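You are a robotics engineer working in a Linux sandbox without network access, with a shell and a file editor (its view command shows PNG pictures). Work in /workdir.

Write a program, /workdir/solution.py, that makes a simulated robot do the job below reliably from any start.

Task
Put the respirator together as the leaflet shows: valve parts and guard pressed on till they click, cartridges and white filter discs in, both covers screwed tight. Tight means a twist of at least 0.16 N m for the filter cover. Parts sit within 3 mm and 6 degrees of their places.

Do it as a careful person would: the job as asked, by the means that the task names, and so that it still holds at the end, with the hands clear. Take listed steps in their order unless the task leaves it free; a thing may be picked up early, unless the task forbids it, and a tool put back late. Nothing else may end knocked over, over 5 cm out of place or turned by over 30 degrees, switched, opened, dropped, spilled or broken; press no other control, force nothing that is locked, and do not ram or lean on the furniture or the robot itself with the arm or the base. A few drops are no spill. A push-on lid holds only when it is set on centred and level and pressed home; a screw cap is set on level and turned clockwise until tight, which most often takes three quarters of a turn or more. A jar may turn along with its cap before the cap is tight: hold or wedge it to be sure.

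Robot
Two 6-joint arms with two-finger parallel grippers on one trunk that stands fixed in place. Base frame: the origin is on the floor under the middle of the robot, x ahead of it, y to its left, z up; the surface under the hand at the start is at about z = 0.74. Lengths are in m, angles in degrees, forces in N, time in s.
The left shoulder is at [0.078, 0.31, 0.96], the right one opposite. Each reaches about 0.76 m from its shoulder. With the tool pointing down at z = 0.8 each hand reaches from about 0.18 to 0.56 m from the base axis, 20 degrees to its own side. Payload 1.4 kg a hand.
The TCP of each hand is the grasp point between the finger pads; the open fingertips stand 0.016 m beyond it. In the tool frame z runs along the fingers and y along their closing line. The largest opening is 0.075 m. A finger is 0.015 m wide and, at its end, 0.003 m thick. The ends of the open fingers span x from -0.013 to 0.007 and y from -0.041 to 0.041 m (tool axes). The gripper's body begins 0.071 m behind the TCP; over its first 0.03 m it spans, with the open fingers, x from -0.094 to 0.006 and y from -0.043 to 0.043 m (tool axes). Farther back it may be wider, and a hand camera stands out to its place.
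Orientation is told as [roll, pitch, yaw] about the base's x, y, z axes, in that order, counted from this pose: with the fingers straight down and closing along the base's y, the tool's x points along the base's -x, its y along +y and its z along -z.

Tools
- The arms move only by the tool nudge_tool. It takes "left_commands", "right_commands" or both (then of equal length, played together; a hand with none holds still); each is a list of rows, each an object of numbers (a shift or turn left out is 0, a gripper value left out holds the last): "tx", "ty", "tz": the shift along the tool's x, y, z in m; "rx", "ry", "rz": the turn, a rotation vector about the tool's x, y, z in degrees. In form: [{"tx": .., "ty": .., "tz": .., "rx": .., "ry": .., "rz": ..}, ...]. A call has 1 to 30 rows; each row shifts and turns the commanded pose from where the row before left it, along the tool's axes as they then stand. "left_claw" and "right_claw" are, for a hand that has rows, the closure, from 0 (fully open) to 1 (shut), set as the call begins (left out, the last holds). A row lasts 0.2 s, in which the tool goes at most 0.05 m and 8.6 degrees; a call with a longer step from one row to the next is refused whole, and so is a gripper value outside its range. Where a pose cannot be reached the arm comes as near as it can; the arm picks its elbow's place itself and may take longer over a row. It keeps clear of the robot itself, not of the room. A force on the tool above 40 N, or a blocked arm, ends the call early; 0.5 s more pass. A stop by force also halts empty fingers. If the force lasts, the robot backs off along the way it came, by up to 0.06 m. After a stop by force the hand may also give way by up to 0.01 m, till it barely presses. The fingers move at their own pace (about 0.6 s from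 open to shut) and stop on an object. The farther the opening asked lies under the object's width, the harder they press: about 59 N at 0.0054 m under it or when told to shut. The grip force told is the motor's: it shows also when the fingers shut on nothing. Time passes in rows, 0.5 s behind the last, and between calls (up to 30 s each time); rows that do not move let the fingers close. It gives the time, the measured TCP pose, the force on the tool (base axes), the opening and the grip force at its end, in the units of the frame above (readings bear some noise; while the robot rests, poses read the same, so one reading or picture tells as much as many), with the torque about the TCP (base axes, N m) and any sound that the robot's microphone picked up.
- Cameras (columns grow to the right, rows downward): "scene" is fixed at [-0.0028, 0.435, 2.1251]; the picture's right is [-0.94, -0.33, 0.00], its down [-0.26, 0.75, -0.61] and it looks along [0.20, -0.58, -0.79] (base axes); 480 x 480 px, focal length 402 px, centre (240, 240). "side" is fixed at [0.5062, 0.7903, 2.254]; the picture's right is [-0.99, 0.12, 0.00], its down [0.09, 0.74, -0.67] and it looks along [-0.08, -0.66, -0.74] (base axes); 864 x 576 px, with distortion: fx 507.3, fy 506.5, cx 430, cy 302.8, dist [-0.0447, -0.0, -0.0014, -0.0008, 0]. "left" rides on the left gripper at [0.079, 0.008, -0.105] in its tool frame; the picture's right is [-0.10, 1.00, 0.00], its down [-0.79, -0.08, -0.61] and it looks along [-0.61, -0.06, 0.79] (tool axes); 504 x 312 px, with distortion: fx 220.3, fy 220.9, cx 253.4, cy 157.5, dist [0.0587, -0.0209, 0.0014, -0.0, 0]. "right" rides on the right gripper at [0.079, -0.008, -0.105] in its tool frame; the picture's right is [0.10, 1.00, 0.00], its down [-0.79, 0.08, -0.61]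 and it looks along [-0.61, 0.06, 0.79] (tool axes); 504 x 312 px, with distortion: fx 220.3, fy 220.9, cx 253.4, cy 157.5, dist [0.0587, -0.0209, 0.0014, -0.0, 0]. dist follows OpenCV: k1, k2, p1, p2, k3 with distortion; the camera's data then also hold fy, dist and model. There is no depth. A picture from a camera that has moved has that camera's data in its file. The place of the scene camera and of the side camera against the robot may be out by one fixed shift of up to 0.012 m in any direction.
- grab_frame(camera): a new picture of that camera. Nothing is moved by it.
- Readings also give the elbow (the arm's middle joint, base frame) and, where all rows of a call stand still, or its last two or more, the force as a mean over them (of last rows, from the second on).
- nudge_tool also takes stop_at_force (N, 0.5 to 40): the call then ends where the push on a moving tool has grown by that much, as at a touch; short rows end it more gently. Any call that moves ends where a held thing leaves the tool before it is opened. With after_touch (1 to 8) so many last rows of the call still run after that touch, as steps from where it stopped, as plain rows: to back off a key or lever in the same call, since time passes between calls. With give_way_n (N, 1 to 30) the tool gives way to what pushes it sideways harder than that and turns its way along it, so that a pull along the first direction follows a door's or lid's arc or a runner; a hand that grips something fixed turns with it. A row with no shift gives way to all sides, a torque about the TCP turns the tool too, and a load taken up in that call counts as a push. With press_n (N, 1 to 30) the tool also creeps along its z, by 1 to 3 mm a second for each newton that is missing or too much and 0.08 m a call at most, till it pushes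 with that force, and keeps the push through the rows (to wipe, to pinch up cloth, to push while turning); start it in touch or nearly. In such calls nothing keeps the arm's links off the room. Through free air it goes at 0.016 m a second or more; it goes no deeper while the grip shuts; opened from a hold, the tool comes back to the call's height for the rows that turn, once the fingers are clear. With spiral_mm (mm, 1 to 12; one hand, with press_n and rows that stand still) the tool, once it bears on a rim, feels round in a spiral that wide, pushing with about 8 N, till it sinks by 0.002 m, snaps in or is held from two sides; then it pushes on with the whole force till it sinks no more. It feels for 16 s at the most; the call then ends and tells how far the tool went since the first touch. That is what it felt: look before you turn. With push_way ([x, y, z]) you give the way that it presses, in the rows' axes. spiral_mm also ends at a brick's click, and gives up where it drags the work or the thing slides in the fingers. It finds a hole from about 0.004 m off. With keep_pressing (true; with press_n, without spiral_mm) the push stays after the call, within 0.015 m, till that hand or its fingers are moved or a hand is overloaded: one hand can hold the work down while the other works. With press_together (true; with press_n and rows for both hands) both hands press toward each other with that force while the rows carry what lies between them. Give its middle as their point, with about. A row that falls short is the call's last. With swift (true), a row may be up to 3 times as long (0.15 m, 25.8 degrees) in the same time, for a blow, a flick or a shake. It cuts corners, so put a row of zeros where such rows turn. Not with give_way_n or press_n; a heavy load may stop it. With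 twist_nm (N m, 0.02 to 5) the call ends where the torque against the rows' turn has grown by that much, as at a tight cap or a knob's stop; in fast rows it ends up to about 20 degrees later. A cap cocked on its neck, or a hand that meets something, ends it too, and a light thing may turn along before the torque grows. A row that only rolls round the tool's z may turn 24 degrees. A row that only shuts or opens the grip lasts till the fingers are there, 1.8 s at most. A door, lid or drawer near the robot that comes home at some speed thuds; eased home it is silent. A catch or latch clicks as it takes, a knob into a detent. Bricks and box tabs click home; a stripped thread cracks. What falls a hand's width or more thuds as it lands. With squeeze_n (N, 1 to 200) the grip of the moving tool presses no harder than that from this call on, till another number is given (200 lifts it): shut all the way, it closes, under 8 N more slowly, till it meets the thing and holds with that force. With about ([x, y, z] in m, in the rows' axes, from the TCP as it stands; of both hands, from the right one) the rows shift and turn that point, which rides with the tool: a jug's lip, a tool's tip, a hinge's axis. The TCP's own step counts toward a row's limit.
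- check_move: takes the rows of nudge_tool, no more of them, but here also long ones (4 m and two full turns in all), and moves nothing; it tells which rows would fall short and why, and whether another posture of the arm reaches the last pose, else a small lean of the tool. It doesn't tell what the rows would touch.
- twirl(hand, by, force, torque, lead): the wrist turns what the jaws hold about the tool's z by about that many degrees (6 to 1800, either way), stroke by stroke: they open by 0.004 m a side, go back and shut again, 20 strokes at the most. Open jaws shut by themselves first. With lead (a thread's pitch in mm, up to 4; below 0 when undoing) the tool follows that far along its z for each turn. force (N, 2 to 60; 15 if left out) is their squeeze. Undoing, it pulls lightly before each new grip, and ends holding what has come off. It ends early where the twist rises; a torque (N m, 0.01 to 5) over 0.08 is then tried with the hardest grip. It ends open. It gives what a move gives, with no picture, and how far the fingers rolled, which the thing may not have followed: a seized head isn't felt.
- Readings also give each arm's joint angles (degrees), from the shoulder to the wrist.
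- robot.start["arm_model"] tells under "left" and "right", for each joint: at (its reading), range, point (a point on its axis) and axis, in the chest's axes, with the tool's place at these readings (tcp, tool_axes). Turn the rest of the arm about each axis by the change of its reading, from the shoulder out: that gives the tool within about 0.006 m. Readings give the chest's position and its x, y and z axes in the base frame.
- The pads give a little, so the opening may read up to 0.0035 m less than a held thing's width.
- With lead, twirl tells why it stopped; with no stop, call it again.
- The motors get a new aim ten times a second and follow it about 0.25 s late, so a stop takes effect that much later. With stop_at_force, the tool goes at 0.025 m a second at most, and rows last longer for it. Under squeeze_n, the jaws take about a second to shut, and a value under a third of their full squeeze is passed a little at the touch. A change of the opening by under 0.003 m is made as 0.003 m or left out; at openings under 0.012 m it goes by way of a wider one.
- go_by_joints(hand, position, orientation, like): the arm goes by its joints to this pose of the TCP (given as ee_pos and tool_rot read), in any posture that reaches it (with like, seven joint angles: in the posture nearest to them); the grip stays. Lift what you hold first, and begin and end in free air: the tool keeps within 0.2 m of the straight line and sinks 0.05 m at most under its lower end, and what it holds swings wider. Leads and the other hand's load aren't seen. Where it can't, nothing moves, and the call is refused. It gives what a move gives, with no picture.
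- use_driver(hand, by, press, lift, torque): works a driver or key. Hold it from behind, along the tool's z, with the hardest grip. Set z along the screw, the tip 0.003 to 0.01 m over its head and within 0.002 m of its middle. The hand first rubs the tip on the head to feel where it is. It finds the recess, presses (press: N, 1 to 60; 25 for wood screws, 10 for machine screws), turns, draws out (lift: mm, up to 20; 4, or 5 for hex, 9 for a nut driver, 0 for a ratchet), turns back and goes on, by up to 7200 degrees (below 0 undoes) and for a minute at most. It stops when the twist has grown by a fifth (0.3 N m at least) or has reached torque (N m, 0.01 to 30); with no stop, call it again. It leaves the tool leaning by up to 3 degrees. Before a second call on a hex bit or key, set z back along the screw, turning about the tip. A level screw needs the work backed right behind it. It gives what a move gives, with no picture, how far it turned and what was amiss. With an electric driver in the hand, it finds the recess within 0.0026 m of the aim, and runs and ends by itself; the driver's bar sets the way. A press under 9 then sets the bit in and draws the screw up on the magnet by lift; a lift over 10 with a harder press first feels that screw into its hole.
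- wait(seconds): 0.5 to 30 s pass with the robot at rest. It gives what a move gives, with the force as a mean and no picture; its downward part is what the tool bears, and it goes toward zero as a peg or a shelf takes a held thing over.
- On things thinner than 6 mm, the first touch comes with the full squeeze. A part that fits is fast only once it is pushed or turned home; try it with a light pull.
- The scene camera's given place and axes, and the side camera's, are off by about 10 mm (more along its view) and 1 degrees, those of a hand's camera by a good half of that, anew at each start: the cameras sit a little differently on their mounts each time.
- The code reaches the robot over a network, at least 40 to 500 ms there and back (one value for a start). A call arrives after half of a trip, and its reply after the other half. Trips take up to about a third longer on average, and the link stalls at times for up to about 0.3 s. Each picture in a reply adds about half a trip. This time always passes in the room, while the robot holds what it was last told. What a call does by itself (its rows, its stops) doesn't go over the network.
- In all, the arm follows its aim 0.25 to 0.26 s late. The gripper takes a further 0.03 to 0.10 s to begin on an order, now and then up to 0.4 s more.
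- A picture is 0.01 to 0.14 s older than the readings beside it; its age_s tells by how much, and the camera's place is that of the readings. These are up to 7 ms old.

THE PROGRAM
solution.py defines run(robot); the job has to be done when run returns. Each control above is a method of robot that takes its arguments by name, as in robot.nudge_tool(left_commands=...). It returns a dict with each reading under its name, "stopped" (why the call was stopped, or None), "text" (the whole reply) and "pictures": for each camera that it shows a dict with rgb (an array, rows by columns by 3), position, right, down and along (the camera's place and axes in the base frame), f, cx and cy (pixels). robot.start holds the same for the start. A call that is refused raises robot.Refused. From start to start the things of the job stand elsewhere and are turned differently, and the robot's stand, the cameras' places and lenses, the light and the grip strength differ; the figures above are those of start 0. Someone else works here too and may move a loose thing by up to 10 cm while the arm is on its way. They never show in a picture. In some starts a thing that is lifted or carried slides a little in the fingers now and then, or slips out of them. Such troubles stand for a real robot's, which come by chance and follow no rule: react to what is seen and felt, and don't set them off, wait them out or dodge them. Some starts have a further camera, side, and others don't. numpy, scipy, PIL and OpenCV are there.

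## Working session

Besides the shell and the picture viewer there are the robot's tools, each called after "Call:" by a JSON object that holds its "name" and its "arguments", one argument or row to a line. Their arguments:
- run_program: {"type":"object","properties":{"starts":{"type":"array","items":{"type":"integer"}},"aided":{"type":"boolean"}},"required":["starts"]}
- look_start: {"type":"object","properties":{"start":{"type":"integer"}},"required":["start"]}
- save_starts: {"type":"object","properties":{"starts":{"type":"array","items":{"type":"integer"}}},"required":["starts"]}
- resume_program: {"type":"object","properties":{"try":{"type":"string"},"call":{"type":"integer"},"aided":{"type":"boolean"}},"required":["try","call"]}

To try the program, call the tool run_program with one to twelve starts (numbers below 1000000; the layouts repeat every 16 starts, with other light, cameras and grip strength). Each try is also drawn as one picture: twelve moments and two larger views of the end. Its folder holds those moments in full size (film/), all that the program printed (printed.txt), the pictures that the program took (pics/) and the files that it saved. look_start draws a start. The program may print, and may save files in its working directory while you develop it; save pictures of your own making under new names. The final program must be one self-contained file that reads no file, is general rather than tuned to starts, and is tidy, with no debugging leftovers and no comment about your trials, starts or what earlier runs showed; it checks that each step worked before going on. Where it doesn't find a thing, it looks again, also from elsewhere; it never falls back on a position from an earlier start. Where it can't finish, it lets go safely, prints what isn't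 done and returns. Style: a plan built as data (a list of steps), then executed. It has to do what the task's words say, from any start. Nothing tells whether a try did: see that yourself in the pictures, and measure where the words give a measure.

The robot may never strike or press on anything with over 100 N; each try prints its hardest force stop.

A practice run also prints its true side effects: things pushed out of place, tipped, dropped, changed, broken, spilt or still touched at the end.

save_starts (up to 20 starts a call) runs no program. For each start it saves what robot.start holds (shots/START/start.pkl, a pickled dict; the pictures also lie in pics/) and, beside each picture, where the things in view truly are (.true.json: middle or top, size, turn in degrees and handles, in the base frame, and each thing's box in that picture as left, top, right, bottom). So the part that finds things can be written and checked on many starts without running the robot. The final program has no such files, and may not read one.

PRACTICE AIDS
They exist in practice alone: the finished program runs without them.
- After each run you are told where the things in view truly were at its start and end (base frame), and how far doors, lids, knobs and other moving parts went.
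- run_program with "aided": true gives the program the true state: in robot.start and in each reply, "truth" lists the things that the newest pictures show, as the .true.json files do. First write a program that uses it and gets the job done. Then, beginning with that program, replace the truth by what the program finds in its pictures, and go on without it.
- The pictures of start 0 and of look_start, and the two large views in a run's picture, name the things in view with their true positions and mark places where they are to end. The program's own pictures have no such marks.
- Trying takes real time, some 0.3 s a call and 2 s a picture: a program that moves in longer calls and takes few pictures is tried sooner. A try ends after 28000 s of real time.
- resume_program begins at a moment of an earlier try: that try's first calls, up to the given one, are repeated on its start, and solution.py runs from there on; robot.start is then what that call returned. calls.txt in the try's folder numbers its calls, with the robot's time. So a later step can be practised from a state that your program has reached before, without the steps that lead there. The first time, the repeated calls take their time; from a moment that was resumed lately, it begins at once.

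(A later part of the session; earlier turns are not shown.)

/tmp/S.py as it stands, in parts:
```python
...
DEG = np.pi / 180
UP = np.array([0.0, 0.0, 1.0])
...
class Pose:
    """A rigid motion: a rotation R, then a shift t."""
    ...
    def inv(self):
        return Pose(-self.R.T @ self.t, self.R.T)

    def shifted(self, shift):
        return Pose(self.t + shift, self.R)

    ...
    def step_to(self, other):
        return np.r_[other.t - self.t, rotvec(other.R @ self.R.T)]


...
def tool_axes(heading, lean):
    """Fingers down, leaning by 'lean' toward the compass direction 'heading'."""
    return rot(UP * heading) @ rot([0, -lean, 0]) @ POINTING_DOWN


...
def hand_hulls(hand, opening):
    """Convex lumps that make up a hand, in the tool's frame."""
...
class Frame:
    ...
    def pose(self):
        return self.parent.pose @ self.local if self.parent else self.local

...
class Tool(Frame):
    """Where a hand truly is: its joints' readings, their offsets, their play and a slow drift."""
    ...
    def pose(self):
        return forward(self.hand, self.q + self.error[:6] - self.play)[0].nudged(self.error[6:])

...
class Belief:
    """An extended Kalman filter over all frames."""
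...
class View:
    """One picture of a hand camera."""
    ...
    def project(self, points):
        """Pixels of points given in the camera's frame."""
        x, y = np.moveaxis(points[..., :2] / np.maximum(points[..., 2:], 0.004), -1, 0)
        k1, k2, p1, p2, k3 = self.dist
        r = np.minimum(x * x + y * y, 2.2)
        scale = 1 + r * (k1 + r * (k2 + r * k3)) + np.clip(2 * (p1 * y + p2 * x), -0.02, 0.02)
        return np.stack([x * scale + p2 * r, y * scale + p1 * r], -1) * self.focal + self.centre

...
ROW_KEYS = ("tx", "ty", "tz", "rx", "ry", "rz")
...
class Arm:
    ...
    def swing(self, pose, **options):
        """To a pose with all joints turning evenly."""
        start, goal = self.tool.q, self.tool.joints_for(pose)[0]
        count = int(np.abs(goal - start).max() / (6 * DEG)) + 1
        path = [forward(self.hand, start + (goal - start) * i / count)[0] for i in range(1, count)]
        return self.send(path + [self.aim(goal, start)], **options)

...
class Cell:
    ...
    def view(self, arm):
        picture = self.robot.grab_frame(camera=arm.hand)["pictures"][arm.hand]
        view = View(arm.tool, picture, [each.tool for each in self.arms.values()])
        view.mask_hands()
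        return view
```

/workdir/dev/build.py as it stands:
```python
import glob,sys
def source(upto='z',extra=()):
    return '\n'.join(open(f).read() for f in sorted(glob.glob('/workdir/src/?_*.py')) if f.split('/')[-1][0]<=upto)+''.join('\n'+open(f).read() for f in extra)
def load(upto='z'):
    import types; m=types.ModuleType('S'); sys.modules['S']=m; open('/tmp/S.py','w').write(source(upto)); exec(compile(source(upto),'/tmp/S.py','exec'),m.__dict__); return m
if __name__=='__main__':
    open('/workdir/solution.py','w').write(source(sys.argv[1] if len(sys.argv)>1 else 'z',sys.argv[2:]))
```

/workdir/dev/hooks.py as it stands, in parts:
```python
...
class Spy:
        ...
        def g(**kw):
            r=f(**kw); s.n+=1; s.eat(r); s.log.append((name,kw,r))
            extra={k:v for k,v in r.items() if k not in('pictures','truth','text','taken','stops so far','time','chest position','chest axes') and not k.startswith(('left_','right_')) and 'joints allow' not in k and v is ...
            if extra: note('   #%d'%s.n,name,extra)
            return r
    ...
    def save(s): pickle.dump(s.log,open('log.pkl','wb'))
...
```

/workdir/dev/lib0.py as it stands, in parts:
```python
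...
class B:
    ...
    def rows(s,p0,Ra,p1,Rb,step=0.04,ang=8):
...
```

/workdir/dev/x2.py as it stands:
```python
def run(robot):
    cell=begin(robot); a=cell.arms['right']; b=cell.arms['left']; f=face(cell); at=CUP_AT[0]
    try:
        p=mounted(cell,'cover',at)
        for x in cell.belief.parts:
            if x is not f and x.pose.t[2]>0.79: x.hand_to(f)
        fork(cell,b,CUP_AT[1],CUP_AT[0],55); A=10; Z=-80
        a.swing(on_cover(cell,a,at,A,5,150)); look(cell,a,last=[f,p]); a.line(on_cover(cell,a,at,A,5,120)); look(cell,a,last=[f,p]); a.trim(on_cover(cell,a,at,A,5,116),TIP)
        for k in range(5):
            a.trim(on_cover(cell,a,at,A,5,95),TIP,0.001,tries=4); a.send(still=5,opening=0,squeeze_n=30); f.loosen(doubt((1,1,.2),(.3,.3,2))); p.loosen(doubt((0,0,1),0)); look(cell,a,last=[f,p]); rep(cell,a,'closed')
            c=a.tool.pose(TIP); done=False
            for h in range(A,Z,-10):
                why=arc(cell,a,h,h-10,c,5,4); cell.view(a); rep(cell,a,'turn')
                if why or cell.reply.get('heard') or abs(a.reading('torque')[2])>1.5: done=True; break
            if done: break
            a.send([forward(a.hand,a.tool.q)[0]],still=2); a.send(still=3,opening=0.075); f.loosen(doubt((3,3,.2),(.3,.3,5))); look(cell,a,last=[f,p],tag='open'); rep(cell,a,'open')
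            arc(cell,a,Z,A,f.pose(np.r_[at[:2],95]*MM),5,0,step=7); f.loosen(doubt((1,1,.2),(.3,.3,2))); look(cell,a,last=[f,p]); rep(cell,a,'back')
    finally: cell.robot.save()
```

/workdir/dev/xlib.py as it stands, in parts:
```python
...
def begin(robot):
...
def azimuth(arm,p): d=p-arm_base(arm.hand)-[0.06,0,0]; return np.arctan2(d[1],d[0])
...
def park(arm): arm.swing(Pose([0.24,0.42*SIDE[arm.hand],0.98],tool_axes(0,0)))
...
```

```bash
cd /workdir; grep -v "nudge_tool {'stops so far': '1, the hardest at 42 N'}$" runs/025_start1/log.txt | sed 's/  */ /g; s/face //; s/\.0 / /g' | cut -c1-190 | tail -62;  tail -1 runs/025_start1/calls.txt
```

```text
#62 turn [ 414. -121. 787.] -64 t 0 z 73.5 rel 179 | yaw -3.2 Tz 0.09 F [0.34, -0.38, 2.9] Fo [-1.9, 1.7, 2.3] To [0.04, 0.05, -0.05] lag [-0.1 0.4 1. -0.8 0.9 0.9] 
#64 turn [ 414. -121. 787.] -64 t 0 z 73.5 rel 169 | yaw -13.4 Tz 0.11 F [5.29, 1.53, 2.92] Fo [-0.5, 1.0, 0.8] To [0.06, 0.02, -0.05] lag [-0.1 0.2 1. -1.1 0.8 0.7] 
#66 turn [ 414. -121. 787.] -65 t 0 z 73.5 rel 160 | yaw -23.3 Tz 0.06 F [1.84, 0.28, 2.23] Fo [-0.8, 1.2, 0.8] To [0.02, 0.03, -0.03] lag [-0. 0.3 0.8 -0.9 1. 0.9] 
#68 turn [ 414. -120. 787.] -65 t 0 z 73.5 rel 150 | yaw -33.4 Tz 0.13 F [5.05, 0.98, 3.28] Fo [-0.7, 1.8, 1.2] To [0.02, 0.03, -0.05] lag [-0. 0.3 0.9 -0.7 1. 0.8] 
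#70 turn [ 414. -120. 788.] -66 t 1 z 73.5 rel 141 | yaw -43.3 Tz 0.09 F [4.73, 1.32, 3.18] Fo [-0.5, 2.4, 1.8] To [0.02, 0.04, -0.07] lag [ 0. 0.2 0.9 -0.7 1.2 0.9] 
#72 turn [ 414. -120. 788.] -66 t 0 z 73.5 rel 130 | yaw -53.4 Tz 0.1 F [4.95, 0.8, 3.01] Fo [0.1, 0.6, 0.8] To [0.02, 0.01, -0.05] lag [-0. 0.5 0.4 -0.3 1. 0.7] 
#74 turn [ 414. -120. 788.] -66 t 1 z 73.5 rel 121 | yaw -63.3 Tz 0.09 F [4.33, 1.15, 3.2] Fo [-0.6, 1.5, 0.7] To [0.05, -0.01, -0.03] lag [-0.1 0.2 0.9 -0.3 0.9 0.8] 
 look #77 open fac:81 cov:84
#77 open [ 414. -120. 787.] -66 t 0 z 72.5 rel 121 | yaw -63.2 Tz -0.01 F [-2.13, -0.54, -0.36] Fo [-0.9, 2.0, 0.8] To [0.02, 0.05, -0.02] lag [-0. 0.1 -0. -0. 0.2 0.1] 
#79 back [ 414. -120. 787.] -66 t 0 z 72.5 rel 122 | yaw 26 Tz -0.07 F [-0.54, -0.62, 0.61] Fo [0.0, 1.0, 0.1] To [0.04, 0.02, -0.02] lag [ 0.2 0.4 0.1 0.1 -0.2 -0.6] 
#85 closed [ 414. -120. 787.] -66 t 0 z 72.5 rel 122 | yaw 25.8 Tz 0.02 F [1.67, 0.51, 0.16] Fo [-0.9, 0.9, 0.9] To [0.06, -0.01, -0.03] lag [ 0.1 0. -0.4 0.1 0.4 -0.1] 
#87 turn [ 414. -120. 787.] -66 t 0 z 72.5 rel 113 | yaw 17 Tz 0.08 F [3.75, 0.99, 4.61] Fo [-0.6, 1.0, 1.4] To [0.04, -0.01, 0.02] lag [ 0.1 1. 0.6 -0.7 1. 0.9] 
#89 turn [ 414. -120. 787.] -66 t 0 z 72.5 rel 102 | yaw 6.6 Tz 0.11 F [4.89, 1.56, 3.92] Fo [0.1, 1.7, 0.4] To [0.04, 0.04, 0.0] lag [-0.1 0.7 0.7 -0.3 1. 0.6] 
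#91 turn [ 414. -120. 787.] -66 t 0 z 72.5 rel 93 | yaw -3.1 Tz 0.1 F [4.09, 1.14, 3.45] Fo [-0.8, 0.8, 1.5] To [0.05, 0.04, 0.0] lag [-0.1 0.4 0.8 -0.1 1. 0.9] 
#93 turn [ 414. -120. 787.] -66 t 0 z 72.5 rel 82 | yaw -13.4 Tz 0.1 F [5.04, 1.46, 2.48] Fo [-0.6, 1.2, 1.2] To [0.04, 0.02, 0.04] lag [-0.2 0.3 0.7 0.1 1. 0.6] 
#95 turn [ 413. -120. 787.] -66 t 0 z 72.5 rel 73 | yaw -23.3 Tz 0.08 F [5.17, 1.89, 2.97] Fo [-0.2, 0.9, -0.1] To [-0.02, 0.01, -0.01] lag [-0.2 0.7 0. 0.8 1. 0.7] 
#97 turn [ 414. -119. 787.] -66 t 0 z 72.5 rel 63 | yaw -33.2 Tz 0.09 F [5.66, 2.01, 3.45] Fo [0.3, 0.4, 0.9] To [0.09, 0.01, -0.05] lag [-0.1 0.6 0.6 0.3 1.1 0.8] 
#99 turn [ 414. -119. 787.] -67 t 0 z 72.5 rel 54 | yaw -43 Tz 0.07 F [4.6, 1.4, 3.27] Fo [-0.9, 1.0, 1.3] To [0.06, 0.01, -0.02] lag [-0.1 0.4 0.5 0.5 1.1 1. ] 
#101 turn [ 414. -119. 787.] -67 t 0 z 72.5 rel 44 | yaw -53.1 Tz 0.07 F [4.95, 1.8, 2.7] Fo [-1.2, 0.6, 1.1] To [0.04, 0.04, -0.02] lag [-0.1 0.4 0.5 0.6 1. 0.9] 
#103 turn [ 414. -119. 787.] -67 t 0 z 72.5 rel 34 | yaw -63.3 Tz 0.03 F [4.82, 1.43, 3.31] Fo [-0.2, 0.5, 0.9] To [0.03, 0.02, -0.01] lag [-0.2 0.4 0.5 0.7 0.9 0.7] 
 look #106 open fac:81 cov:87
#106 open [ 413. -119. 787.] -67 t 0 z 72.5 rel 34 | yaw -63.1 Tz -0.04 F [2.23, 0.96, 0.53] Fo [-0.7, 1.2, 1.4] To [0.07, 0.01, -0.03] lag [ 0. 0. -0. 0.1 0.2 0.3] 
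#108 back [ 413. -119. 787.] -67 t 0 z 72.5 rel 37 | yaw 26.2 Tz -0.05 F [-1.64, -0.53, -0.1] Fo [0.1, 0.4, 1.9] To [-0.01, 0.0, -0.02] lag [ 0.2 0.9 -0.6 0.6 -0.1 -0.5] 
#111 closed [ 414. -119. 787.] -67 t 0 z 72.5 rel 37 | yaw 26.1 Tz 0.02 F [2.62, 0.77, 0.22] Fo [-0.9, 0.5, 1.4] To [0.06, -0.01, 0.02] lag [ 0. -0. -0.1 0.3 -0.3 -0.1] 
#113 turn [ 414. -119. 787.] -67 t 0 z 72.5 rel 28 | yaw 17.2 Tz 0.09 F [-5.59, -2.6, 2.7] Fo [-0.3, -0.4, 1.1] To [0.06, 0.01, 0.02] lag [-0. 1.9 -0.1 0.2 0.6 0.8] 
#115 turn [ 413. -119. 787.] -67 t 0 z 72.5 rel 18 | yaw 6.8 Tz 0.11 F [1.97, 0.29, 3.82] Fo [-0.2, -0.1, 1.1] To [0.02, 0.0, 0.01] lag [-0.2 1.5 0.2 0.1 0.7 0.6] 
#117 turn [ 413. -119. 787.] -67 t 0 z 72.5 rel 8 | yaw -3.1 Tz 0.12 F [4.12, 1.41, 4.09] Fo [-0.6, 0.2, 1.1] To [0.01, 0.0, 0.01] lag [-0.2 1. 0.6 0.1 0.7 0.7] 
#119 turn [ 413. -119. 787.] -67 t 0 z 71.5 rel -2 | yaw -12.9 Tz 0.09 F [5.68, 1.66, 3.07] Fo [-1.1, 0.9, 1.5] To [0.05, 0.03, 0.01] lag [-0.3 0.4 0.7 0.1 0.8 0.8] 
#121 turn [ 413. -119. 787.] -67 t 0 z 71.5 rel -12 | yaw -23.2 Tz 0.17 F [5.35, 1.81, 2.78] Fo [0.4, 1.6, 0.8] To [0.04, 0.02, -0.02] lag [-0.2 0.5 0.4 0.4 0.7 0.6] 
#123 turn [ 414. -119. 787.] -67 t 0 z 71.5 rel -22 | yaw -32.8 Tz 0.1 F [4.98, 2.03, 2.73] Fo [-0.1, -0.1, 1.2] To [0.04, -0.01, -0.03] lag [-0.2 0.3 0.7 0.2 0.9 1. ] 
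#125 turn [ 414. -119. 787.] -67 t 0 z 71.5 rel -32 | yaw -42.9 Tz 0.1 F [2.29, 1.3, 1.67] Fo [-0.2, -0.2, 0.2] To [0.06, 0.01, -0.03] lag [-0.1 0.1 0.8 0.2 0.9 1. ] 
#127 turn [ 414. -119. 787.] -67 t 0 z 71.5 rel -42 | yaw -53.2 Tz 0.09 F [2.83, 1.06, 1.56] Fo [-0.8, 0.3, 2.0] To [0.04, 0.05, -0.02] lag [-0.2 0.3 0.6 0.4 0.8 0.7] 
#129 turn [ 414. -119. 787.] -67 t 0 z 71.5 rel -53 | yaw -63.2 Tz 0.05 F [2.63, 1.04, 2.07] Fo [-0.2, 1.2, 1.7] To [0.02, 0.04, 0.0] lag [-0.2 0.3 0.5 0.5 0.6 0.6] 
 look #132 open fac:83 cov:86
#132 open [ 414. -119. 787.] -67 t 0 z 71.5 rel -52 | yaw -63.1 Tz -0.01 F [1.31, 0.76, -0.36] Fo [0.4, 0.1, 0.5] To [0.04, 0.02, 0.02] lag [ 0. 0. 0.1 -0.1 0.2 0.1] 
#134 back [ 414. -119. 787.] -67 t 0 z 71.5 rel -51 | yaw 26.4 Tz -0.01 F [0.95, -0.4, 0.57] Fo [0.5, 0.0, 0.7] To [0.04, 0.01, -0.01] lag [ 0.2 0.9 -0.6 0.4 -0. -0.3] 
#137 closed [ 414. -119. 787.] -67 t 0 z 71.5 rel -51 | yaw 26.2 Tz 0 F [4.76, 1.63, 0.18] Fo [0.4, 0.7, 0.7] To [0.05, 0.02, -0.03] lag [ 0. 0. -0.5 0.6 -0.2 -0.1] 
#139 turn [ 413. -119. 787.] -68 t 0 z 71.5 rel -59 | yaw 17.1 Tz 0.1 F [0.07, -0.88, 3.78] Fo [-0.9, 1.6, 0.8] To [0.03, 0.06, -0.01] lag [-0. 2. -0.2 0.2 0.8 0.7] 
#141 turn [ 413. -119. 787.] -68 t 0 z 71.5 rel -69 | yaw 6.8 Tz 0.09 F [1.21, -0.17, 4.04] Fo [-0.7, 0.8, 0.6] To [0.07, 0.02, 0.02] lag [-0.2 1.7 -0. 0.2 0.9 0.6] 
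#143 turn [ 413. -119. 787.] -68 t 0 z 71.5 rel -80 | yaw -3.4 Tz 0.06 F [1.68, 0.2, 3.31] Fo [0.2, 1.0, 0.2] To [0.06, 0.01, -0.01] lag [-0.2 1.2 0.4 -0. 1. 0.4] 
#145 turn [ 413. -119. 787.] -68 t 0 z 71.5 rel -89 | yaw -13.1 Tz 0.09 F [5.27, 2.11, 3.63] Fo [0.8, -0.2, 0.9] To [0.06, -0.03, 0.0] lag [-0.1 0.8 0.3 0.2 1.1 0.8] 
#147 turn [ 413. -119. 787.] -68 t 0 z 71.5 rel -100 | yaw -23.3 Tz 0.09 F [5.29, 1.25, 2.65] Fo [-0.4, 0.2, 0.7] To [0.03, 0.05, -0.01] lag [-0.2 0.7 0.3 0.4 1.1 0.5] 
#149 turn [ 413. -119. 787.] -68 t 0 z 71.5 rel -109 | yaw -33.1 Tz 0.13 F [4.9, 1.37, 2.3] Fo [0.7, 1.3, 0.7] To [0.03, -0.04, -0.04] lag [-0.1 0.3 0.5 0.3 1.2 0.8] 
#151 turn [ 413. -119. 787.] -68 t 0 z 70.5 rel -119 | yaw -43.3 Tz 0.11 F [5.79, 1.6, 2.4] Fo [0.5, 0.2, -0.5] To [0.03, -0.03, 0.02] lag [-0.2 0.6 0.1 0.8 0.9 0.5] 
#153 turn [ 413. -119. 787.] -68 t 0 z 70.5 rel -129 | yaw -53.1 Tz 0.1 F [3.69, 0.99, 1.93] Fo [-0.1, -0.5, 0.7] To [0.02, 0.08, -0.05] lag [-0.2 0.7 -0.1 0.9 1. 0.7] 
#155 turn [ 413. -119. 787.] -68 t 0 z 70.5 rel -139 | yaw -63.2 Tz 0.08 F [4.62, 1.64, 2.19] Fo [-0.2, 0.8, 0.5] To [0.05, 0.05, 0.02] lag [-0.2 0.5 0.2 0.9 0.9 0.7] 
 look #158 open fac:76 cov:87
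#158 open [ 413. -119. 787.] -68 t 0 z 70.5 rel -139 | yaw -63.3 Tz 0 F [2.69, 1.15, 0.17] Fo [0.3, 1.3, -0.7] To [-0.02, 0.02, -0.02] lag [-0.1 0.1 -0.1 0.1 0.1 -0.2] 
#160 back [ 413. -119. 787.] -68 t 0 z 70.5 rel -138 | yaw 26.3 Tz -0.04 F [-2.15, -0.65, 0.26] Fo [0.0, 0.6, 0.2] To [0.03, -0.02, 0.02] lag [ 0.3 1.2 -1.1 0.5 -0.2 -0.3] 
#166 closed [ 413. -119. 787.] -68 t 0 z 70.5 rel -138 | yaw 26.3 Tz 0.03 F [-2.14, -0.98, 0.24] Fo [-0.3, 0.0, 1.3] To [0.04, 0.01, 0.02] lag [ 0. 0.8 -0.5 0.6 0.3 0. ] 
#168 turn [ 413. -119. 787.] -68 t 0 z 70.5 rel -147 | yaw 16.9 Tz 0.09 F [-4.89, -2.13, 3.44] Fo [0.5, 0.9, 0.8] To [-0.03, 0.0, -0.05] lag [ 0. 2.1 -0.3 0.5 0.7 0.6] 
#170 turn [ 413. -119. 787.] -68 t 0 z 70.5 rel -157 | yaw 6.8 Tz 0.11 F [-2.18, -0.1, 3.32] Fo [-1.1, 0.5, 0.1] To [0.06, 0.03, -0.01] lag [-0.2 1.9 -0. 0.4 0.7 0.6] 
#172 turn [ 413. -119. 787.] -68 t 0 z 70.5 rel -168 | yaw -3.3 Tz 0.08 F [0.84, 0.67, 5.28] Fo [0.0, -0.9, 0.2] To [0.02, 0.02, -0.01] lag [-0.2 1.4 0.5 0.1 0.7 0.5] 
#174 turn [ 413. -119. 787.] -68 t 0 z 70.5 rel -178 | yaw -13.3 Tz 0.09 F [4.49, 2.0, 3.4] Fo [0.1, 0.0, 1.3] To [0.03, 0.05, 0.03] lag [-0.2 0.6 0.6 0.2 0.7 0.5] 
#176 turn [ 413. -119. 787.] -68 t 0 z 70.5 rel 172 | yaw -23.3 Tz 0.12 F [5.7, 2.76, 3.02] Fo [0.1, 0.4, 0.2] To [0.04, 0.0, -0.02] lag [-0.1 0.5 0.4 0.5 0.8 0.6] 
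#178 turn [ 413. -119. 787.] -68 t 0 z 70.5 rel 163 | yaw -33.1 Tz 0.03 F [4.35, 1.8, 2.44] Fo [0.0, 0.0, 0.2] To [0.01, 0.01, 0.01] lag [-0.2 0.3 0.8 0.2 0.8 0.8] 
#180 turn [ 413. -119. 787.] -68 t 0 z 70.5 rel 152 | yaw -43.5 Tz 0.1 F [3.74, 1.36, 3.04] Fo [-0.1, -0.1, 0.6] To [0.06, 0.01, -0.02] lag [-0.2 0.6 0.3 0.7 0.6 0.3] 
#182 turn [ 413. -119. 787.] -68 t 0 z 70.5 rel 143 | yaw -53.1 Tz 0.09 F [4.63, 1.59, 1.86] Fo [0.3, 1.2, 0.2] To [0.0, 0.07, -0.04] lag [-0.3 0.3 0.7 0.4 0.6 0.6] 
#184 turn [ 413. -119. 787.] -69 t 0 z 70.5 rel 133 | yaw -63.6 Tz 0.08 F [4.07, 1.37, 2.44] Fo [-0.2, -0.4, 0.6] To [0.01, 0.01, 0.0] lag [-0.2 0.6 0.1 0.8 0.3 0.3] 
 look #187 open fac:81 cov:94
#187 open [ 413. -119. 787.] -69 t 0 z 70.5 rel 133 | yaw -63.5 Tz -0.03 F [3.72, 1.39, 0.32] Fo [-0.3, -0.3, -0.1] To [0.04, 0.07, -0.01] lag [-0. 0.1 -0.3 0.1 0.1 0.1] 
#189 back [ 413. -119. 787.] -69 t 0 z 70.5 rel 134 | yaw 25.9 Tz -0.06 F [-0.58, -0.35, 0.37] Fo [-1.4, 0.5, -0.4] To [0.02, 0.0, 0.03] lag [ 0.4 1. -0.9 0.5 0.1 -0.6] 
962 1583.4 s grab_frame
```

```bash
cd /workdir; sed -i 's/for k in range(5):/for k in range(7):/' dev/x2.py; python3 dev/build.py f dev/hooks.py dev/xlib.py dev/x2.py
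```

```text
(no output)
```

Call:
{"name": "resume_program", "arguments": {
  "try": "025_start1",
  "call": 962,
  "aided": true
}}

```text
start 1: the program ran to its end; ended at 1984 s after 244 calls; force stops 0; side effects: none; picture: runs/026_start1/film.png
truly, at the start (base frame, m): respirator facepiece middle [0.472, -0.148, 0.787], turned -88.0 degrees; filter cartridge middle [0.262, -0.056, 0.759], turned 175.0 degrees; white filter disc middle [0.364, 0.114, 0.758], turned -88.0 degrees; filter cartridge middle [0.265, -0.252, 0.759], turned 141.0 degrees; white filter disc middle [0.383, -0.416, 0.758], turned -88.0 degrees; valve seat middle [0.337, -0.051, 0.76], turned -16.0 degrees; orange valve disc middle [0.323, -0.153, 0.754], turned -88.0 degrees; valve guard middle [0.346, -0.217, 0.765], turned 89.0 degrees; blue valve disc middle [0.574, -0.023, 0.752], turned 136.0 degrees; filter cover middle [0.5, 0.193, 0.763], turned 21.0 degrees; blue valve disc middle [0.277, -0.356, 0.753], turned -142.0 degrees; filter cover middle [0.592, -0.428, 0.763], turned -96.0 degrees; respirator board middle [0.423, -0.15, 0.748], turned -88.0 degrees; respirator leaflet middle [0.707, -0.15, 0.873], turned -90.0 degrees
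truly, at the end (base frame, m): respirator facepiece middle [0.325, -0.182, 0.787], turned -78.0 degrees; filter cartridge middle [0.257, -0.056, 0.759], turned 174.0 degrees; white filter disc middle [0.364, 0.114, 0.758], turned -88.0 degrees; filter cartridge middle [0.346, -0.226, 0.827], turned 150.0 degrees; white filter disc middle [0.343, -0.224, 0.843], turned -48.0 degrees; valve guard middle [0.274, -0.193, 0.815], turned 116.0 degrees; blue valve disc middle [0.575, -0.023, 0.752], turned 135.0 degrees; filter cover middle [0.5, 0.195, 0.763], turned 21.0 degrees; filter cover middle [0.345, -0.227, 0.834], turned -50.0 degrees; respirator board middle [0.423, -0.149, 0.748], turned -88.0 degrees; respirator leaflet middle [0.707, -0.15, 0.873], turned -90.0 degrees
```

```bash
cd /workdir; grep -v "nudge_tool {'stops so far': '1, the hardest at 42 N'}$" runs/026_start1/log.txt | sed 's/  */ /g; s/face //; s/\.0 / /g' | grep -vE "turn.*Tz 0\.(0[0-9]|1|1[0-3]) F|look|closed" | cut -c1-190 | head -50;  tail -1 runs/026_start1/calls.txt
```

```text
fork miss [-1.2 -0.4 -0.3]
#76 open [ 412. -114. 787.] -73 t 0 z 69.5 rel 50 | yaw -62.8 Tz -0.01 F [0.62, 0.48, 0.45] Fo [-0.7, 0.2, 0.5] To [0.03, 0.03, 0.01] lag [-0. 0.1 -0. 0. 0.2 0.1] 
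#78 back [ 412. -114. 787.] -73 t 0 z 69.5 rel 50 | yaw 26.3 Tz -0.05 F [-2.64, -1.43, 0.0] Fo [0.3, 0.6, 0.2] To [0.02, 0.02, -0.01] lag [ 0.2 0.4 -0. 0.1 -0.3 -0.7] 
#83 turn [ 412. -112. 787.] -76 t 0 z 69.5 rel 45 | yaw 17.5 Tz 0.14 F [0.81, -0.02, 4.09] Fo [-0.2, 1.5, 0.1] To [-0.03, 0.04, -0.05] lag [-0.2 1.1 0.3 -0.8 0.7 0.8] 
#85 turn [ 412. -110. 787.] -78 t 0 z 69.5 rel 38 | yaw 8.6 Tz 0.28 F [1.69, 1.79, 3.79] Fo [0.3, 0.0, 0.1] To [0.01, 0.15, -0.08] lag [-0.5 0.6 0.6 -1.4 1.1 1.8] 
#87 turn [ 412. -110. 787.] -79 t 0 z 69.5 rel 29 | yaw -1.1 Tz 0.34 F [3.76, 1.82, 2.78] Fo [0.3, 0.9, 0.2] To [0.06, 0.08, -0.03] lag [-0.6 0.3 0.6 -1.1 1.2 2. ] 
#89 turn [ 408. -105. 787.] -87 t 0 z 69.5 rel 28 | yaw -10.1 Tz 0.41 F [0.24, 2.09, 2.89] Fo [0.2, 0.2, -0.6] To [-0.02, 0.19, -0.09] lag [-1.1 0.4 0.4 -2.6 2.1 2.5] 
#91 turn [ 405. -102. 787.] -95 t 0 z 69.5 rel 28 | yaw -18.9 Tz 0.55 F [-1.58, 2.28, 2.58] Fo [1.3, 0.9, -1.1] To [-0.08, 0.11, -0.11] lag [-1.3 0.3 0.1 -3.9 3.2 3.5] 
#93 turn [ 405. -101. 787.] -101 t 0 z 69.5 rel 28 | yaw -28.1 Tz 0.59 F [1.56, 3.36, 3.05] Fo [1.4, 1.6, -0.8] To [-0.08, 0.02, -0.16] lag [-1.4 -0.1 0.3 -4.5 3.4 4.2] 
#95 turn [ 404. -103. 787.] -106 t 0 z 69.5 rel 29 | yaw -37.7 Tz 0.64 F [-0.21, 1.51, 2.35] Fo [2.4, 0.6, -1.5] To [-0.09, -0.02, -0.16] lag [-1.2 -0.2 0.3 -4.7 3.2 4.8] 
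#97 turn [ 404. -103. 787.] -107 t 0 z 69.5 rel 28 | yaw -48.7 Tz 0.56 F [3.33, 1.38, 2.96] Fo [1.1, 2.0, -1.2] To [-0.05, -0.11, -0.02] lag [-0.7 0. -0.1 -4.1 2.4 4.2] 
#99 turn [ 404. -103. 787.] -107 t 0 z 69.5 rel 29 | yaw -60.3 Tz 0.33 F [4.02, 0.19, 3.17] Fo [0.1, 1.6, 0.1] To [-0.01, -0.17, 0.05] lag [-0.1 0.3 -0.3 -4. 0.8 2.9] 
#102 open [ 404. -103. 787.] -107 t 0 z 69.5 rel 29 | yaw -60.1 Tz 0.05 F [-0.29, -0.17, 0.45] Fo [1.3, 2.2, 0.1] To [0.0, -0.19, 0.05] lag [-0. -0. 0. -0.3 0.1 0.2] 
#104 back [ 404. -103. 787.] -106 t 0 z 69.5 rel 28 | yaw 29.3 Tz -0.02 F [1.01, -0.63, 0.52] Fo [1.0, 2.3, -0.9] To [-0.03, -0.17, 0.03] lag [ 0.2 0.4 -0.1 -0.1 -0.2 -0.4] 
#109 turn [ 402. -107. 787.] -110 t 0 z 69.5 rel 28 | yaw 21.8 Tz 0.37 F [-0.31, -0.88, 3.11] Fo [0.5, 1.2, -0.1] To [-0.05, -0.08, -0.07] lag [-0.3 0.7 0.4 -1.6 0.1 2.5] 
#111 turn [ 401. -110. 787.] -115 t 0 z 69.5 rel 28 | yaw 12 Tz 0.48 F [0.94, 1.33, 4.2] Fo [2.6, 1.3, -1.0] To [-0.08, -0.07, -0.06] lag [-0.4 0.8 0.1 -2. 0.4 2.9] 
#113 turn [ 401. -113. 787.] -125 t 0 z 69.5 rel 29 | yaw 2.5 Tz 0.46 F [-0.41, 0.42, 2.68] Fo [1.7, 2.6, -0.2] To [-0.06, -0.06, -0.03] lag [-0.6 0.2 0.3 -3.3 0.7 3.1] 
#115 turn [ 399. -118. 787.] -133 t 0 z 69.5 rel 29 | yaw -6.2 Tz 0.59 F [-0.3, -0.9, 3.22] Fo [2.2, 1.8, -0.5] To [-0.1, -0.1, -0.04] lag [-0.6 0.1 -0. -4.4 1.4 4.4] 
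#117 turn [ 396. -123. 788.] -141 t 1 z 70.5 rel 28 | yaw -15.8 Tz 0.67 F [0.6, -0.26, 4.22] Fo [2.8, 2.8, -0.4] To [-0.13, 0.03, -0.06] lag [-0.6 0.2 -0.3 -5.6 1.6 4.7] 
#119 turn [ 393. -127. 788.] -148 t 1 z 71.5 rel 28 | yaw -24.9 Tz 0.78 F [-1.0, -0.14, 3.32] Fo [3.4, 2.1, -0.3] To [-0.15, -0.03, -0.1] lag [-0.7 0. -0.3 -6.4 1.9 5.5] 
#121 turn [ 391. -129. 788.] -156 t 2 z 71.5 rel 29 | yaw -34.4 Tz 0.8 F [-0.79, 0.29, 3.4] Fo [3.6, 2.3, 0.3] To [-0.09, 0.07, -0.1] lag [-0.9 0.1 -0.4 -7. 2.3 5.8] 
#123 turn [ 389. -131. 789.] -163 t 2 z 73.5 rel 28 | yaw -43 Tz 0.9 F [-0.83, 0.45, 4.96] Fo [3.5, 3.2, -0.4] To [-0.16, 0.0, -0.13] lag [-1.2 -0.1 -0.1 -7.6 3.3 7. ] 
#125 turn [ 388. -132. 790.] -172 t 3 z 74.5 rel 28 | yaw -52.3 Tz 0.94 F [-4.77, 0.61, 4.52] Fo [5.3, 3.0, -0.5] To [-0.13, 0.02, -0.11] lag [-1.5 -0.1 -0.1 -8. 4.5 7.6] 
#128 open [ 387. -134. 787.] -170 t 0 z 69.5 rel 28 | yaw -51.2 Tz 0.1 F [-3.62, -1.46, -0.09] Fo [2.5, 2.2, 0.2] To [-0.05, -0.01, -0.03] lag [-0. -0.2 0.2 -1.1 -0.3 1.1] 
#130 back [ 375. -144. 787.] -145 t 0 z 69.5 rel 28 | yaw 29.3 Tz -0.61 F [2.62, -8.39, -1.71] Fo [-0.2, 5.6, 2.2] To [-0.81, -0.44, -0.28] lag [ 2.4 -0.1 -0.2 0.2 -4.1 -2.4] 
#140 turn [ 381. -153. 790.] -160 t 5 z 68.5 rel 28 | yaw 10.4 Tz 0.21 F [0.49, 1.13, 2.28] Fo [0.0, 0.5, 1.2] To [0.0, 0.05, 0.0] lag [-0.7 0.6 0.1 -0.2 -0.3 1.4] 
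#142 turn [ 383. -157. 791.] -170 t 6 z 68.5 rel 29 | yaw 0.7 Tz 0.23 F [1.5, 1.84, 1.02] Fo [-0.4, 1.9, 1.0] To [-0.02, -0.03, 0.04] lag [-0.9 0.2 0.3 -0.5 0.5 1.5] 
#144 turn [ 387. -163. 792.] 180 t 7 z 68.5 rel 28 | yaw -9.5 Tz 0.17 F [3.12, 3.41, 1.13] Fo [-0.3, 2.2, 0.3] To [-0.05, -0.15, 0.11] lag [-0.8 -0.1 0.2 -0.5 1.4 1.4] 
#157 open [ 401. -200. 787.] 145 t 0 z 69.5 rel 28 | yaw -61 Tz 0 F [1.54, -0.05, -0.78] Fo [-0.5, 1.1, 0.5] To [0.02, -0.1, 0.05] lag [-0.3 0. -0. 0.4 0.2 -0.1] 
#159 back [ 401. -200. 787.] 145 t 0 z 69.5 rel 28 | yaw 28.1 Tz -0.05 F [-1.22, -0.92, 0.1] Fo [-0.9, 0.9, 0.4] To [0.0, -0.13, 0.04] lag [ 0. 0.4 -0.3 -0.1 -0.2 -0.5] 
#169 turn [ 401. -223. 789.] 116 t 3 z 69.5 rel 28 | yaw -1.1 Tz 0.15 F [4.79, 1.76, 3.21] Fo [-0.7, 0.1, 0.4] To [0.02, -0.14, 0.0] lag [-0.3 0.5 0.8 1.8 -1.5 1.3] 
#171 turn [ 400. -232. 791.] 106 t 4 z 69.5 rel 28 | yaw -11 Tz 0.19 F [5.43, 0.62, 3.01] Fo [-0.2, 1.1, -0.2] To [0.03, -0.1, 0.04] lag [-0.2 0.3 1.1 2.2 -2.5 1.6] 
#173 turn [ 397. -241. 792.] 96 t 6 z 70.5 rel 28 | yaw -21.2 Tz 0.2 F [5.99, 0.32, 2.45] Fo [-0.6, 0.7, 1.4] To [-0.01, -0.12, 0.02] lag [-0.1 -0.1 1.5 2.5 -3.6 1.5] 
#175 turn [ 391. -249. 795.] 85 t 8 z 71.5 rel 29 | yaw -31.3 Tz 0.24 F [5.39, -0.46, 3.7] Fo [-0.2, 0.7, 0.0] To [0.02, -0.07, 0.03] lag [ 0.3 0.2 1.3 2.6 -4. 1.9] 
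#177 turn [ 384. -253. 800.] 76 t 14 z 73.5 rel 28 | yaw -41 Tz 0.3 F [5.97, -0.29, 5.01] Fo [-0.4, 0.9, 0.8] To [-0.01, -0.08, 0.03] lag [ 0.1 0.6 1.2 2.1 -4.3 2. ] 
#179 turn [ 375. -257. 806.] 65 t 21 z 74.5 rel 28 | yaw -51.4 Tz 0.16 F [6.2, 0.96, 6.85] Fo [-1.3, 0.7, 0.2] To [0.0, -0.1, 0.05] lag [-0.1 1.3 1.2 1.6 -4.1 1.4] 
#181 turn [ 364. -257. 813.] 53 t 30 z 73.5 rel 27 | yaw -61.8 Tz 0.18 F [5.25, 0.66, 5.68] Fo [0.3, 0.2, 0.9] To [-0.01, -0.09, 0.04] lag [-0.2 1. 1.1 1.6 -2.8 0.8] 
#184 open [ 395. -256. 787.] 87 t 0 z 69.5 rel 28 | yaw -62 Tz -0.01 F [2.9, 0.8, 0.48] Fo [0.0, 1.2, 0.7] To [0.04, -0.09, 0.05] lag [-0.1 0.1 -0.1 0.4 -0.2 -0.2] 
#186 back [ 395. -256. 787.] 87 t 0 z 69.5 rel 28 | yaw 21.5 Tz -0.04 F [-0.22, -0.37, 0.36] Fo [0.2, 0.6, 0.2] To [-0.02, -0.1, 0.04] lag [ 0.1 0.4 -0.5 -0.2 -0.6 -0.9] 
#194 turn [ 390. -256. 787.] 79 t 0 z 69.5 rel 28 | yaw 13.3 Tz 0.19 F [-3.07, -0.42, 3.53] Fo [0.0, 1.6, 0.7] To [0.02, -0.12, 0.05] lag [-0.4 1.9 -0.3 0.6 -0.2 1.5] 
#196 turn [ 383. -257. 787.] 69 t 0 z 69.5 rel 29 | yaw 3.4 Tz 0.28 F [0.86, 0.04, 4.82] Fo [0.3, 1.4, 0.1] To [0.01, -0.09, 0.05] lag [-0.3 1.4 0.3 0.5 -0.1 1.9] 
#202 turn [ 359. -257. 788.] 38 t 1 z 69.5 rel 28 | yaw -27.4 Tz 0.14 F [4.3, -0.8, 4.3] Fo [-1.2, 1.0, 1.2] To [0.0, -0.07, 0.02] lag [ 0. 0.5 0.8 0.1 -1.8 1.4] 
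#204 turn [ 350. -256. 789.] 28 t 2 z 69.5 rel 28 | yaw -37.2 Tz 0.16 F [3.88, -1.63, 2.72] Fo [-0.9, 0.5, 1.1] To [0.01, -0.08, -0.02] lag [ 0.3 0.5 0.3 -0. -2.5 1.8] 
#206 turn [ 341. -255. 790.] 18 t 3 z 69.5 rel 29 | yaw -46.9 Tz 0.23 F [4.68, -2.53, 4.26] Fo [-0.3, 0.7, 1.3] To [0.01, -0.11, 0.01] lag [ 0.4 0.5 0.7 -1.2 -3.7 1.9] 
#208 turn [ 332. -252. 791.] 9 t 4 z 69.5 rel 28 | yaw -56.2 Tz 0.24 F [4.1, -2.95, 4.63] Fo [-0.7, 0.7, 0.8] To [-0.01, -0.11, 0.03] lag [ 0.5 0.2 0.8 -2.6 -4.6 2.4] 
#210 turn [ 323. -248. 792.] -1 t 5 z 70.5 rel 28 | yaw -66 Tz 0.25 F [3.47, -3.7, 5.24] Fo [0.1, -0.3, 0.0] To [0.02, -0.1, 0.01] lag [ 0.6 0.7 0.4 -3.5 -5.2 2.5] 
#213 open [ 323. -251. 789.] 1 t 2 z 68.5 rel 28 | yaw -66 Tz -0.01 F [-0.09, -0.32, 0.65] Fo [-1.2, 0.8, 0.0] To [0.01, -0.1, 0.02] lag [ 0. 0. 0. -0.4 -0.2 -0.1] 
#215 back [ 322. -252. 787.] 1 t 0 z 69.5 rel 28 | yaw 17 Tz -0.03 F [-0.38, -0.04, 0.58] Fo [-1.2, 1.1, 0.1] To [-0.02, -0.07, 0.03] lag [ 0. 0.5 -0.6 0.1 -0.2 -0.5] 
#242 open [ 325. -182. 787.] -78 t 0 z 69.5 rel 28 | yaw -72.3 Tz 0.01 F [2.14, 0.13, 0.48] Fo [-0.6, -0.6, -0.2] To [0.01, -0.05, 0.03] lag [-0.2 0.1 -0. -0.2 0.1 -0.1] 
#244 back [ 325. -182. 787.] -78 t 0 z 69.5 rel 28 | yaw 20.3 Tz -0.02 F [0.13, -0.45, 0.52] Fo [-0.7, -0.1, 0.6] To [0.02, -0.09, 0.03] lag [-0.1 0.3 -0.3 -0.3 -0.5 -0.9] 
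1206 1983.0 s grab_frame
```

```bash
cd /workdir; cat > dev/x3.py <<'E'
def run(robot):
    cell=begin(robot); a=cell.arms['right']; b=cell.arms['left']; out=[]
    try:
        b.swing(Pose([0.36,0.14,1.0],tool_axes(-85*DEG,35*DEG)))
        for op in (0.075,0.012):
            for h,lean in ((90,0),(0,0),(-70,0),(90,75)):
                a.swing(Pose([0.38,-0.12 if lean==0 else -0.06,0.88],tool_axes(h*DEG,lean*DEG if lean==0 else 50*DEG)),opening=op,still=4); v=cell.view(b)
                out.append((v.rgb.astype(np.uint8),v.focal,v.centre,v.dist,(v.camera.pose.inv()@a.tool.pose).t,(v.camera.pose.inv()@a.tool.pose).R,a.tool.opening))
        pickle.dump(out,open('hand.pkl','wb')); park(a); park(b)
        res=[]
        for x in (0.16,0.20,0.24,0.28,0.32):
          for y in (0,-0.1,-0.2,-0.3,-0.4,-0.48):
            row=''
            for h,lean in ((0,0),(0,15),(70,5),(-70,5)):
                c=np.array([x,y,0.765]); g=Pose(c,tool_axes(azimuth(a,c)+h*DEG,lean*DEG)); rows=[]; cur=a.command
                for goal in (g.shifted(UP*0.13),g):
                    m=cur.step_to(goal); rows.append(dict(zip(ROW_KEYS,np.r_[m[:3]@cur.R,m[3:]@cur.R/DEG].tolist()))); cur=goal
                t=cell.robot.robot.check_move(right_commands=rows)['text']; res.append((x,y,h,lean,t))
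        pickle.dump(res,open('body.pkl','wb'))
    finally: cell.robot.save()
E
python3 dev/build.py f dev/hooks.py dev/xlib.py dev/x3.py
```

```text
(no output)
```

Call:
{"name": "run_program", "arguments": {
  "starts": [12],
  "aided": true
}}

```text
start 12: the program ran to its end; ended at 92 s after 168 calls; force stops 0; side effects: none; picture: runs/027_start12/film.png
truly, at the start (base frame, m): respirator facepiece middle [0.594, -0.036, 0.787], turned -58.0 degrees; filter cartridge middle [0.506, 0.128, 0.761], turned 102.0 degrees; white filter disc middle [0.47, 0.215, 0.758], turned -90.0 degrees; filter cartridge middle [0.551, -0.198, 0.761], turned 31.0 degrees; white filter disc middle [0.47, -0.315, 0.758], turned -90.0 degrees; valve seat middle [0.419, -0.022, 0.759], turned 3.0 degrees; orange valve disc middle [0.463, -0.057, 0.754], turned 180.0 degrees; valve guard middle [0.408, -0.133, 0.765], turned -137.0 degrees; blue valve disc middle [0.406, 0.154, 0.754], turned -155.0 degrees; filter cover middle [0.559, 0.248, 0.765], turned 19.0 degrees; blue valve disc middle [0.463, -0.239, 0.754], turned -26.0 degrees; filter cover middle [0.665, -0.337, 0.765], turned -87.0 degrees
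truly, at the end (base frame, m): respirator facepiece middle [0.594, -0.036, 0.787], turned -58.0 degrees; filter cartridge middle [0.506, 0.128, 0.761], turned 102.0 degrees; white filter disc middle [0.47, 0.215, 0.758], turned -90.0 degrees; filter cartridge middle [0.551, -0.198, 0.761], turned 31.0 degrees; white filter disc middle [0.47, -0.315, 0.758], turned -90.0 degrees; valve seat middle [0.419, -0.022, 0.759], turned 3.0 degrees; orange valve disc middle [0.463, -0.057, 0.754], turned 180.0 degrees; valve guard middle [0.408, -0.133, 0.765], turned -137.0 degrees; blue valve disc middle [0.406, 0.154, 0.754], turned -155.0 degrees; filter cover middle [0.559, 0.248, 0.765], turned 19.0 degrees; blue valve disc middle [0.463, -0.239, 0.754], turned -26.0 degrees; filter cover middle [0.665, -0.337, 0.765], turned -87.0 degrees
```

```bash
cd /workdir; cat > dev/t.py <<'E'
import sys,pickle; sys.path.insert(0,'dev')
import build; build.load('f'); from S import *
H=pickle.load(open('runs/027_start12/hand.pkl','rb')); B=Belief(); t=Tool(B,'left',np.zeros(6)); ims=[]
def draw(im,v,P,pts,col):
    from scipy.spatial import ConvexHull
    u=(v.project(P(pts))+.5)*2-.5; cv2.polylines(im,[cv2.convexHull(u.round().astype(np.int32))],True,col,1)
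for rgb,f,c,d,tt,R,op in H:
    v=View(t,dict(rgb=rgb,f=f[0],fy=f[1],cx=c[0]+.5,cy=c[1]+.5,dist=d),[t]); im=cv2.resize((255*(rgb/255)**0.6).astype(np.uint8),None,fx=2,fy=2,interpolation=cv2.INTER_CUBIC)[...,::-1].copy()
    for l in hand_hulls('right',op): draw(im,v,Pose(tt,R),l,(0,0,255))
    ims.append(im[::-1,::-1][:560,150:850])
cv2.imwrite('dev/a.png',np.vstack([np.hstack(ims[i:i+3]) for i in (0,4)]))
res=pickle.load(open('runs/027_start12/body.pkl','rb')); import re
for x in sorted({r[0] for r in res}):
    print(x,' | '.join(' '.join((('B' if 'body' in r[4] else 'J')+re.search(r'short by 0\.(\d+)',r[4]).group(1)[:3].ljust(3,'0')) if 'short by 0.' in r[4] else ' ok ' for r in res if r[0]==x and r[1]==y) for y in (0,-0.1,-0.2,-0.3,-0.4,-0.48)))
print(res[-1][4])
E
python3 dev/t.py
```

```text
0.16 B112 B113 B110 B113 | B112 B129 B110 B113 | B069 B084 B110 B114 | B046 B056 B006 B010 | B015 B037 B112 B111 |  ok  B031  ok   ok 
0.2  ok  B045 B066  ok  |  ok  B039 B063  ok  |  ok  B066 B049  ok  | B021 B043 B025 B025 |  ok  B016  ok  B032 |  ok  B016  ok   ok 
0.24  ok   ok  B027  ok  |  ok  B015  ok   ok  |  ok  B017  ok   ok  |  ok  B016  ok   ok  |  ok  B016  ok   ok  |  ok  B017  ok   ok 
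0.28  ok   ok   ok   ok  |  ok   ok   ok   ok  |  ok  B004  ok   ok  |  ok  B015  ok   ok  |  ok  B009  ok   ok  |  ok   ok   ok   ok 
0.32  ok   ok   ok   ok  |  ok   ok   ok   ok  |  ok   ok   ok   ok  |  ok   ok   ok   ok  |  ok   ok   ok   ok  |  ok   ok   ok   ok 
every row is in reach
```

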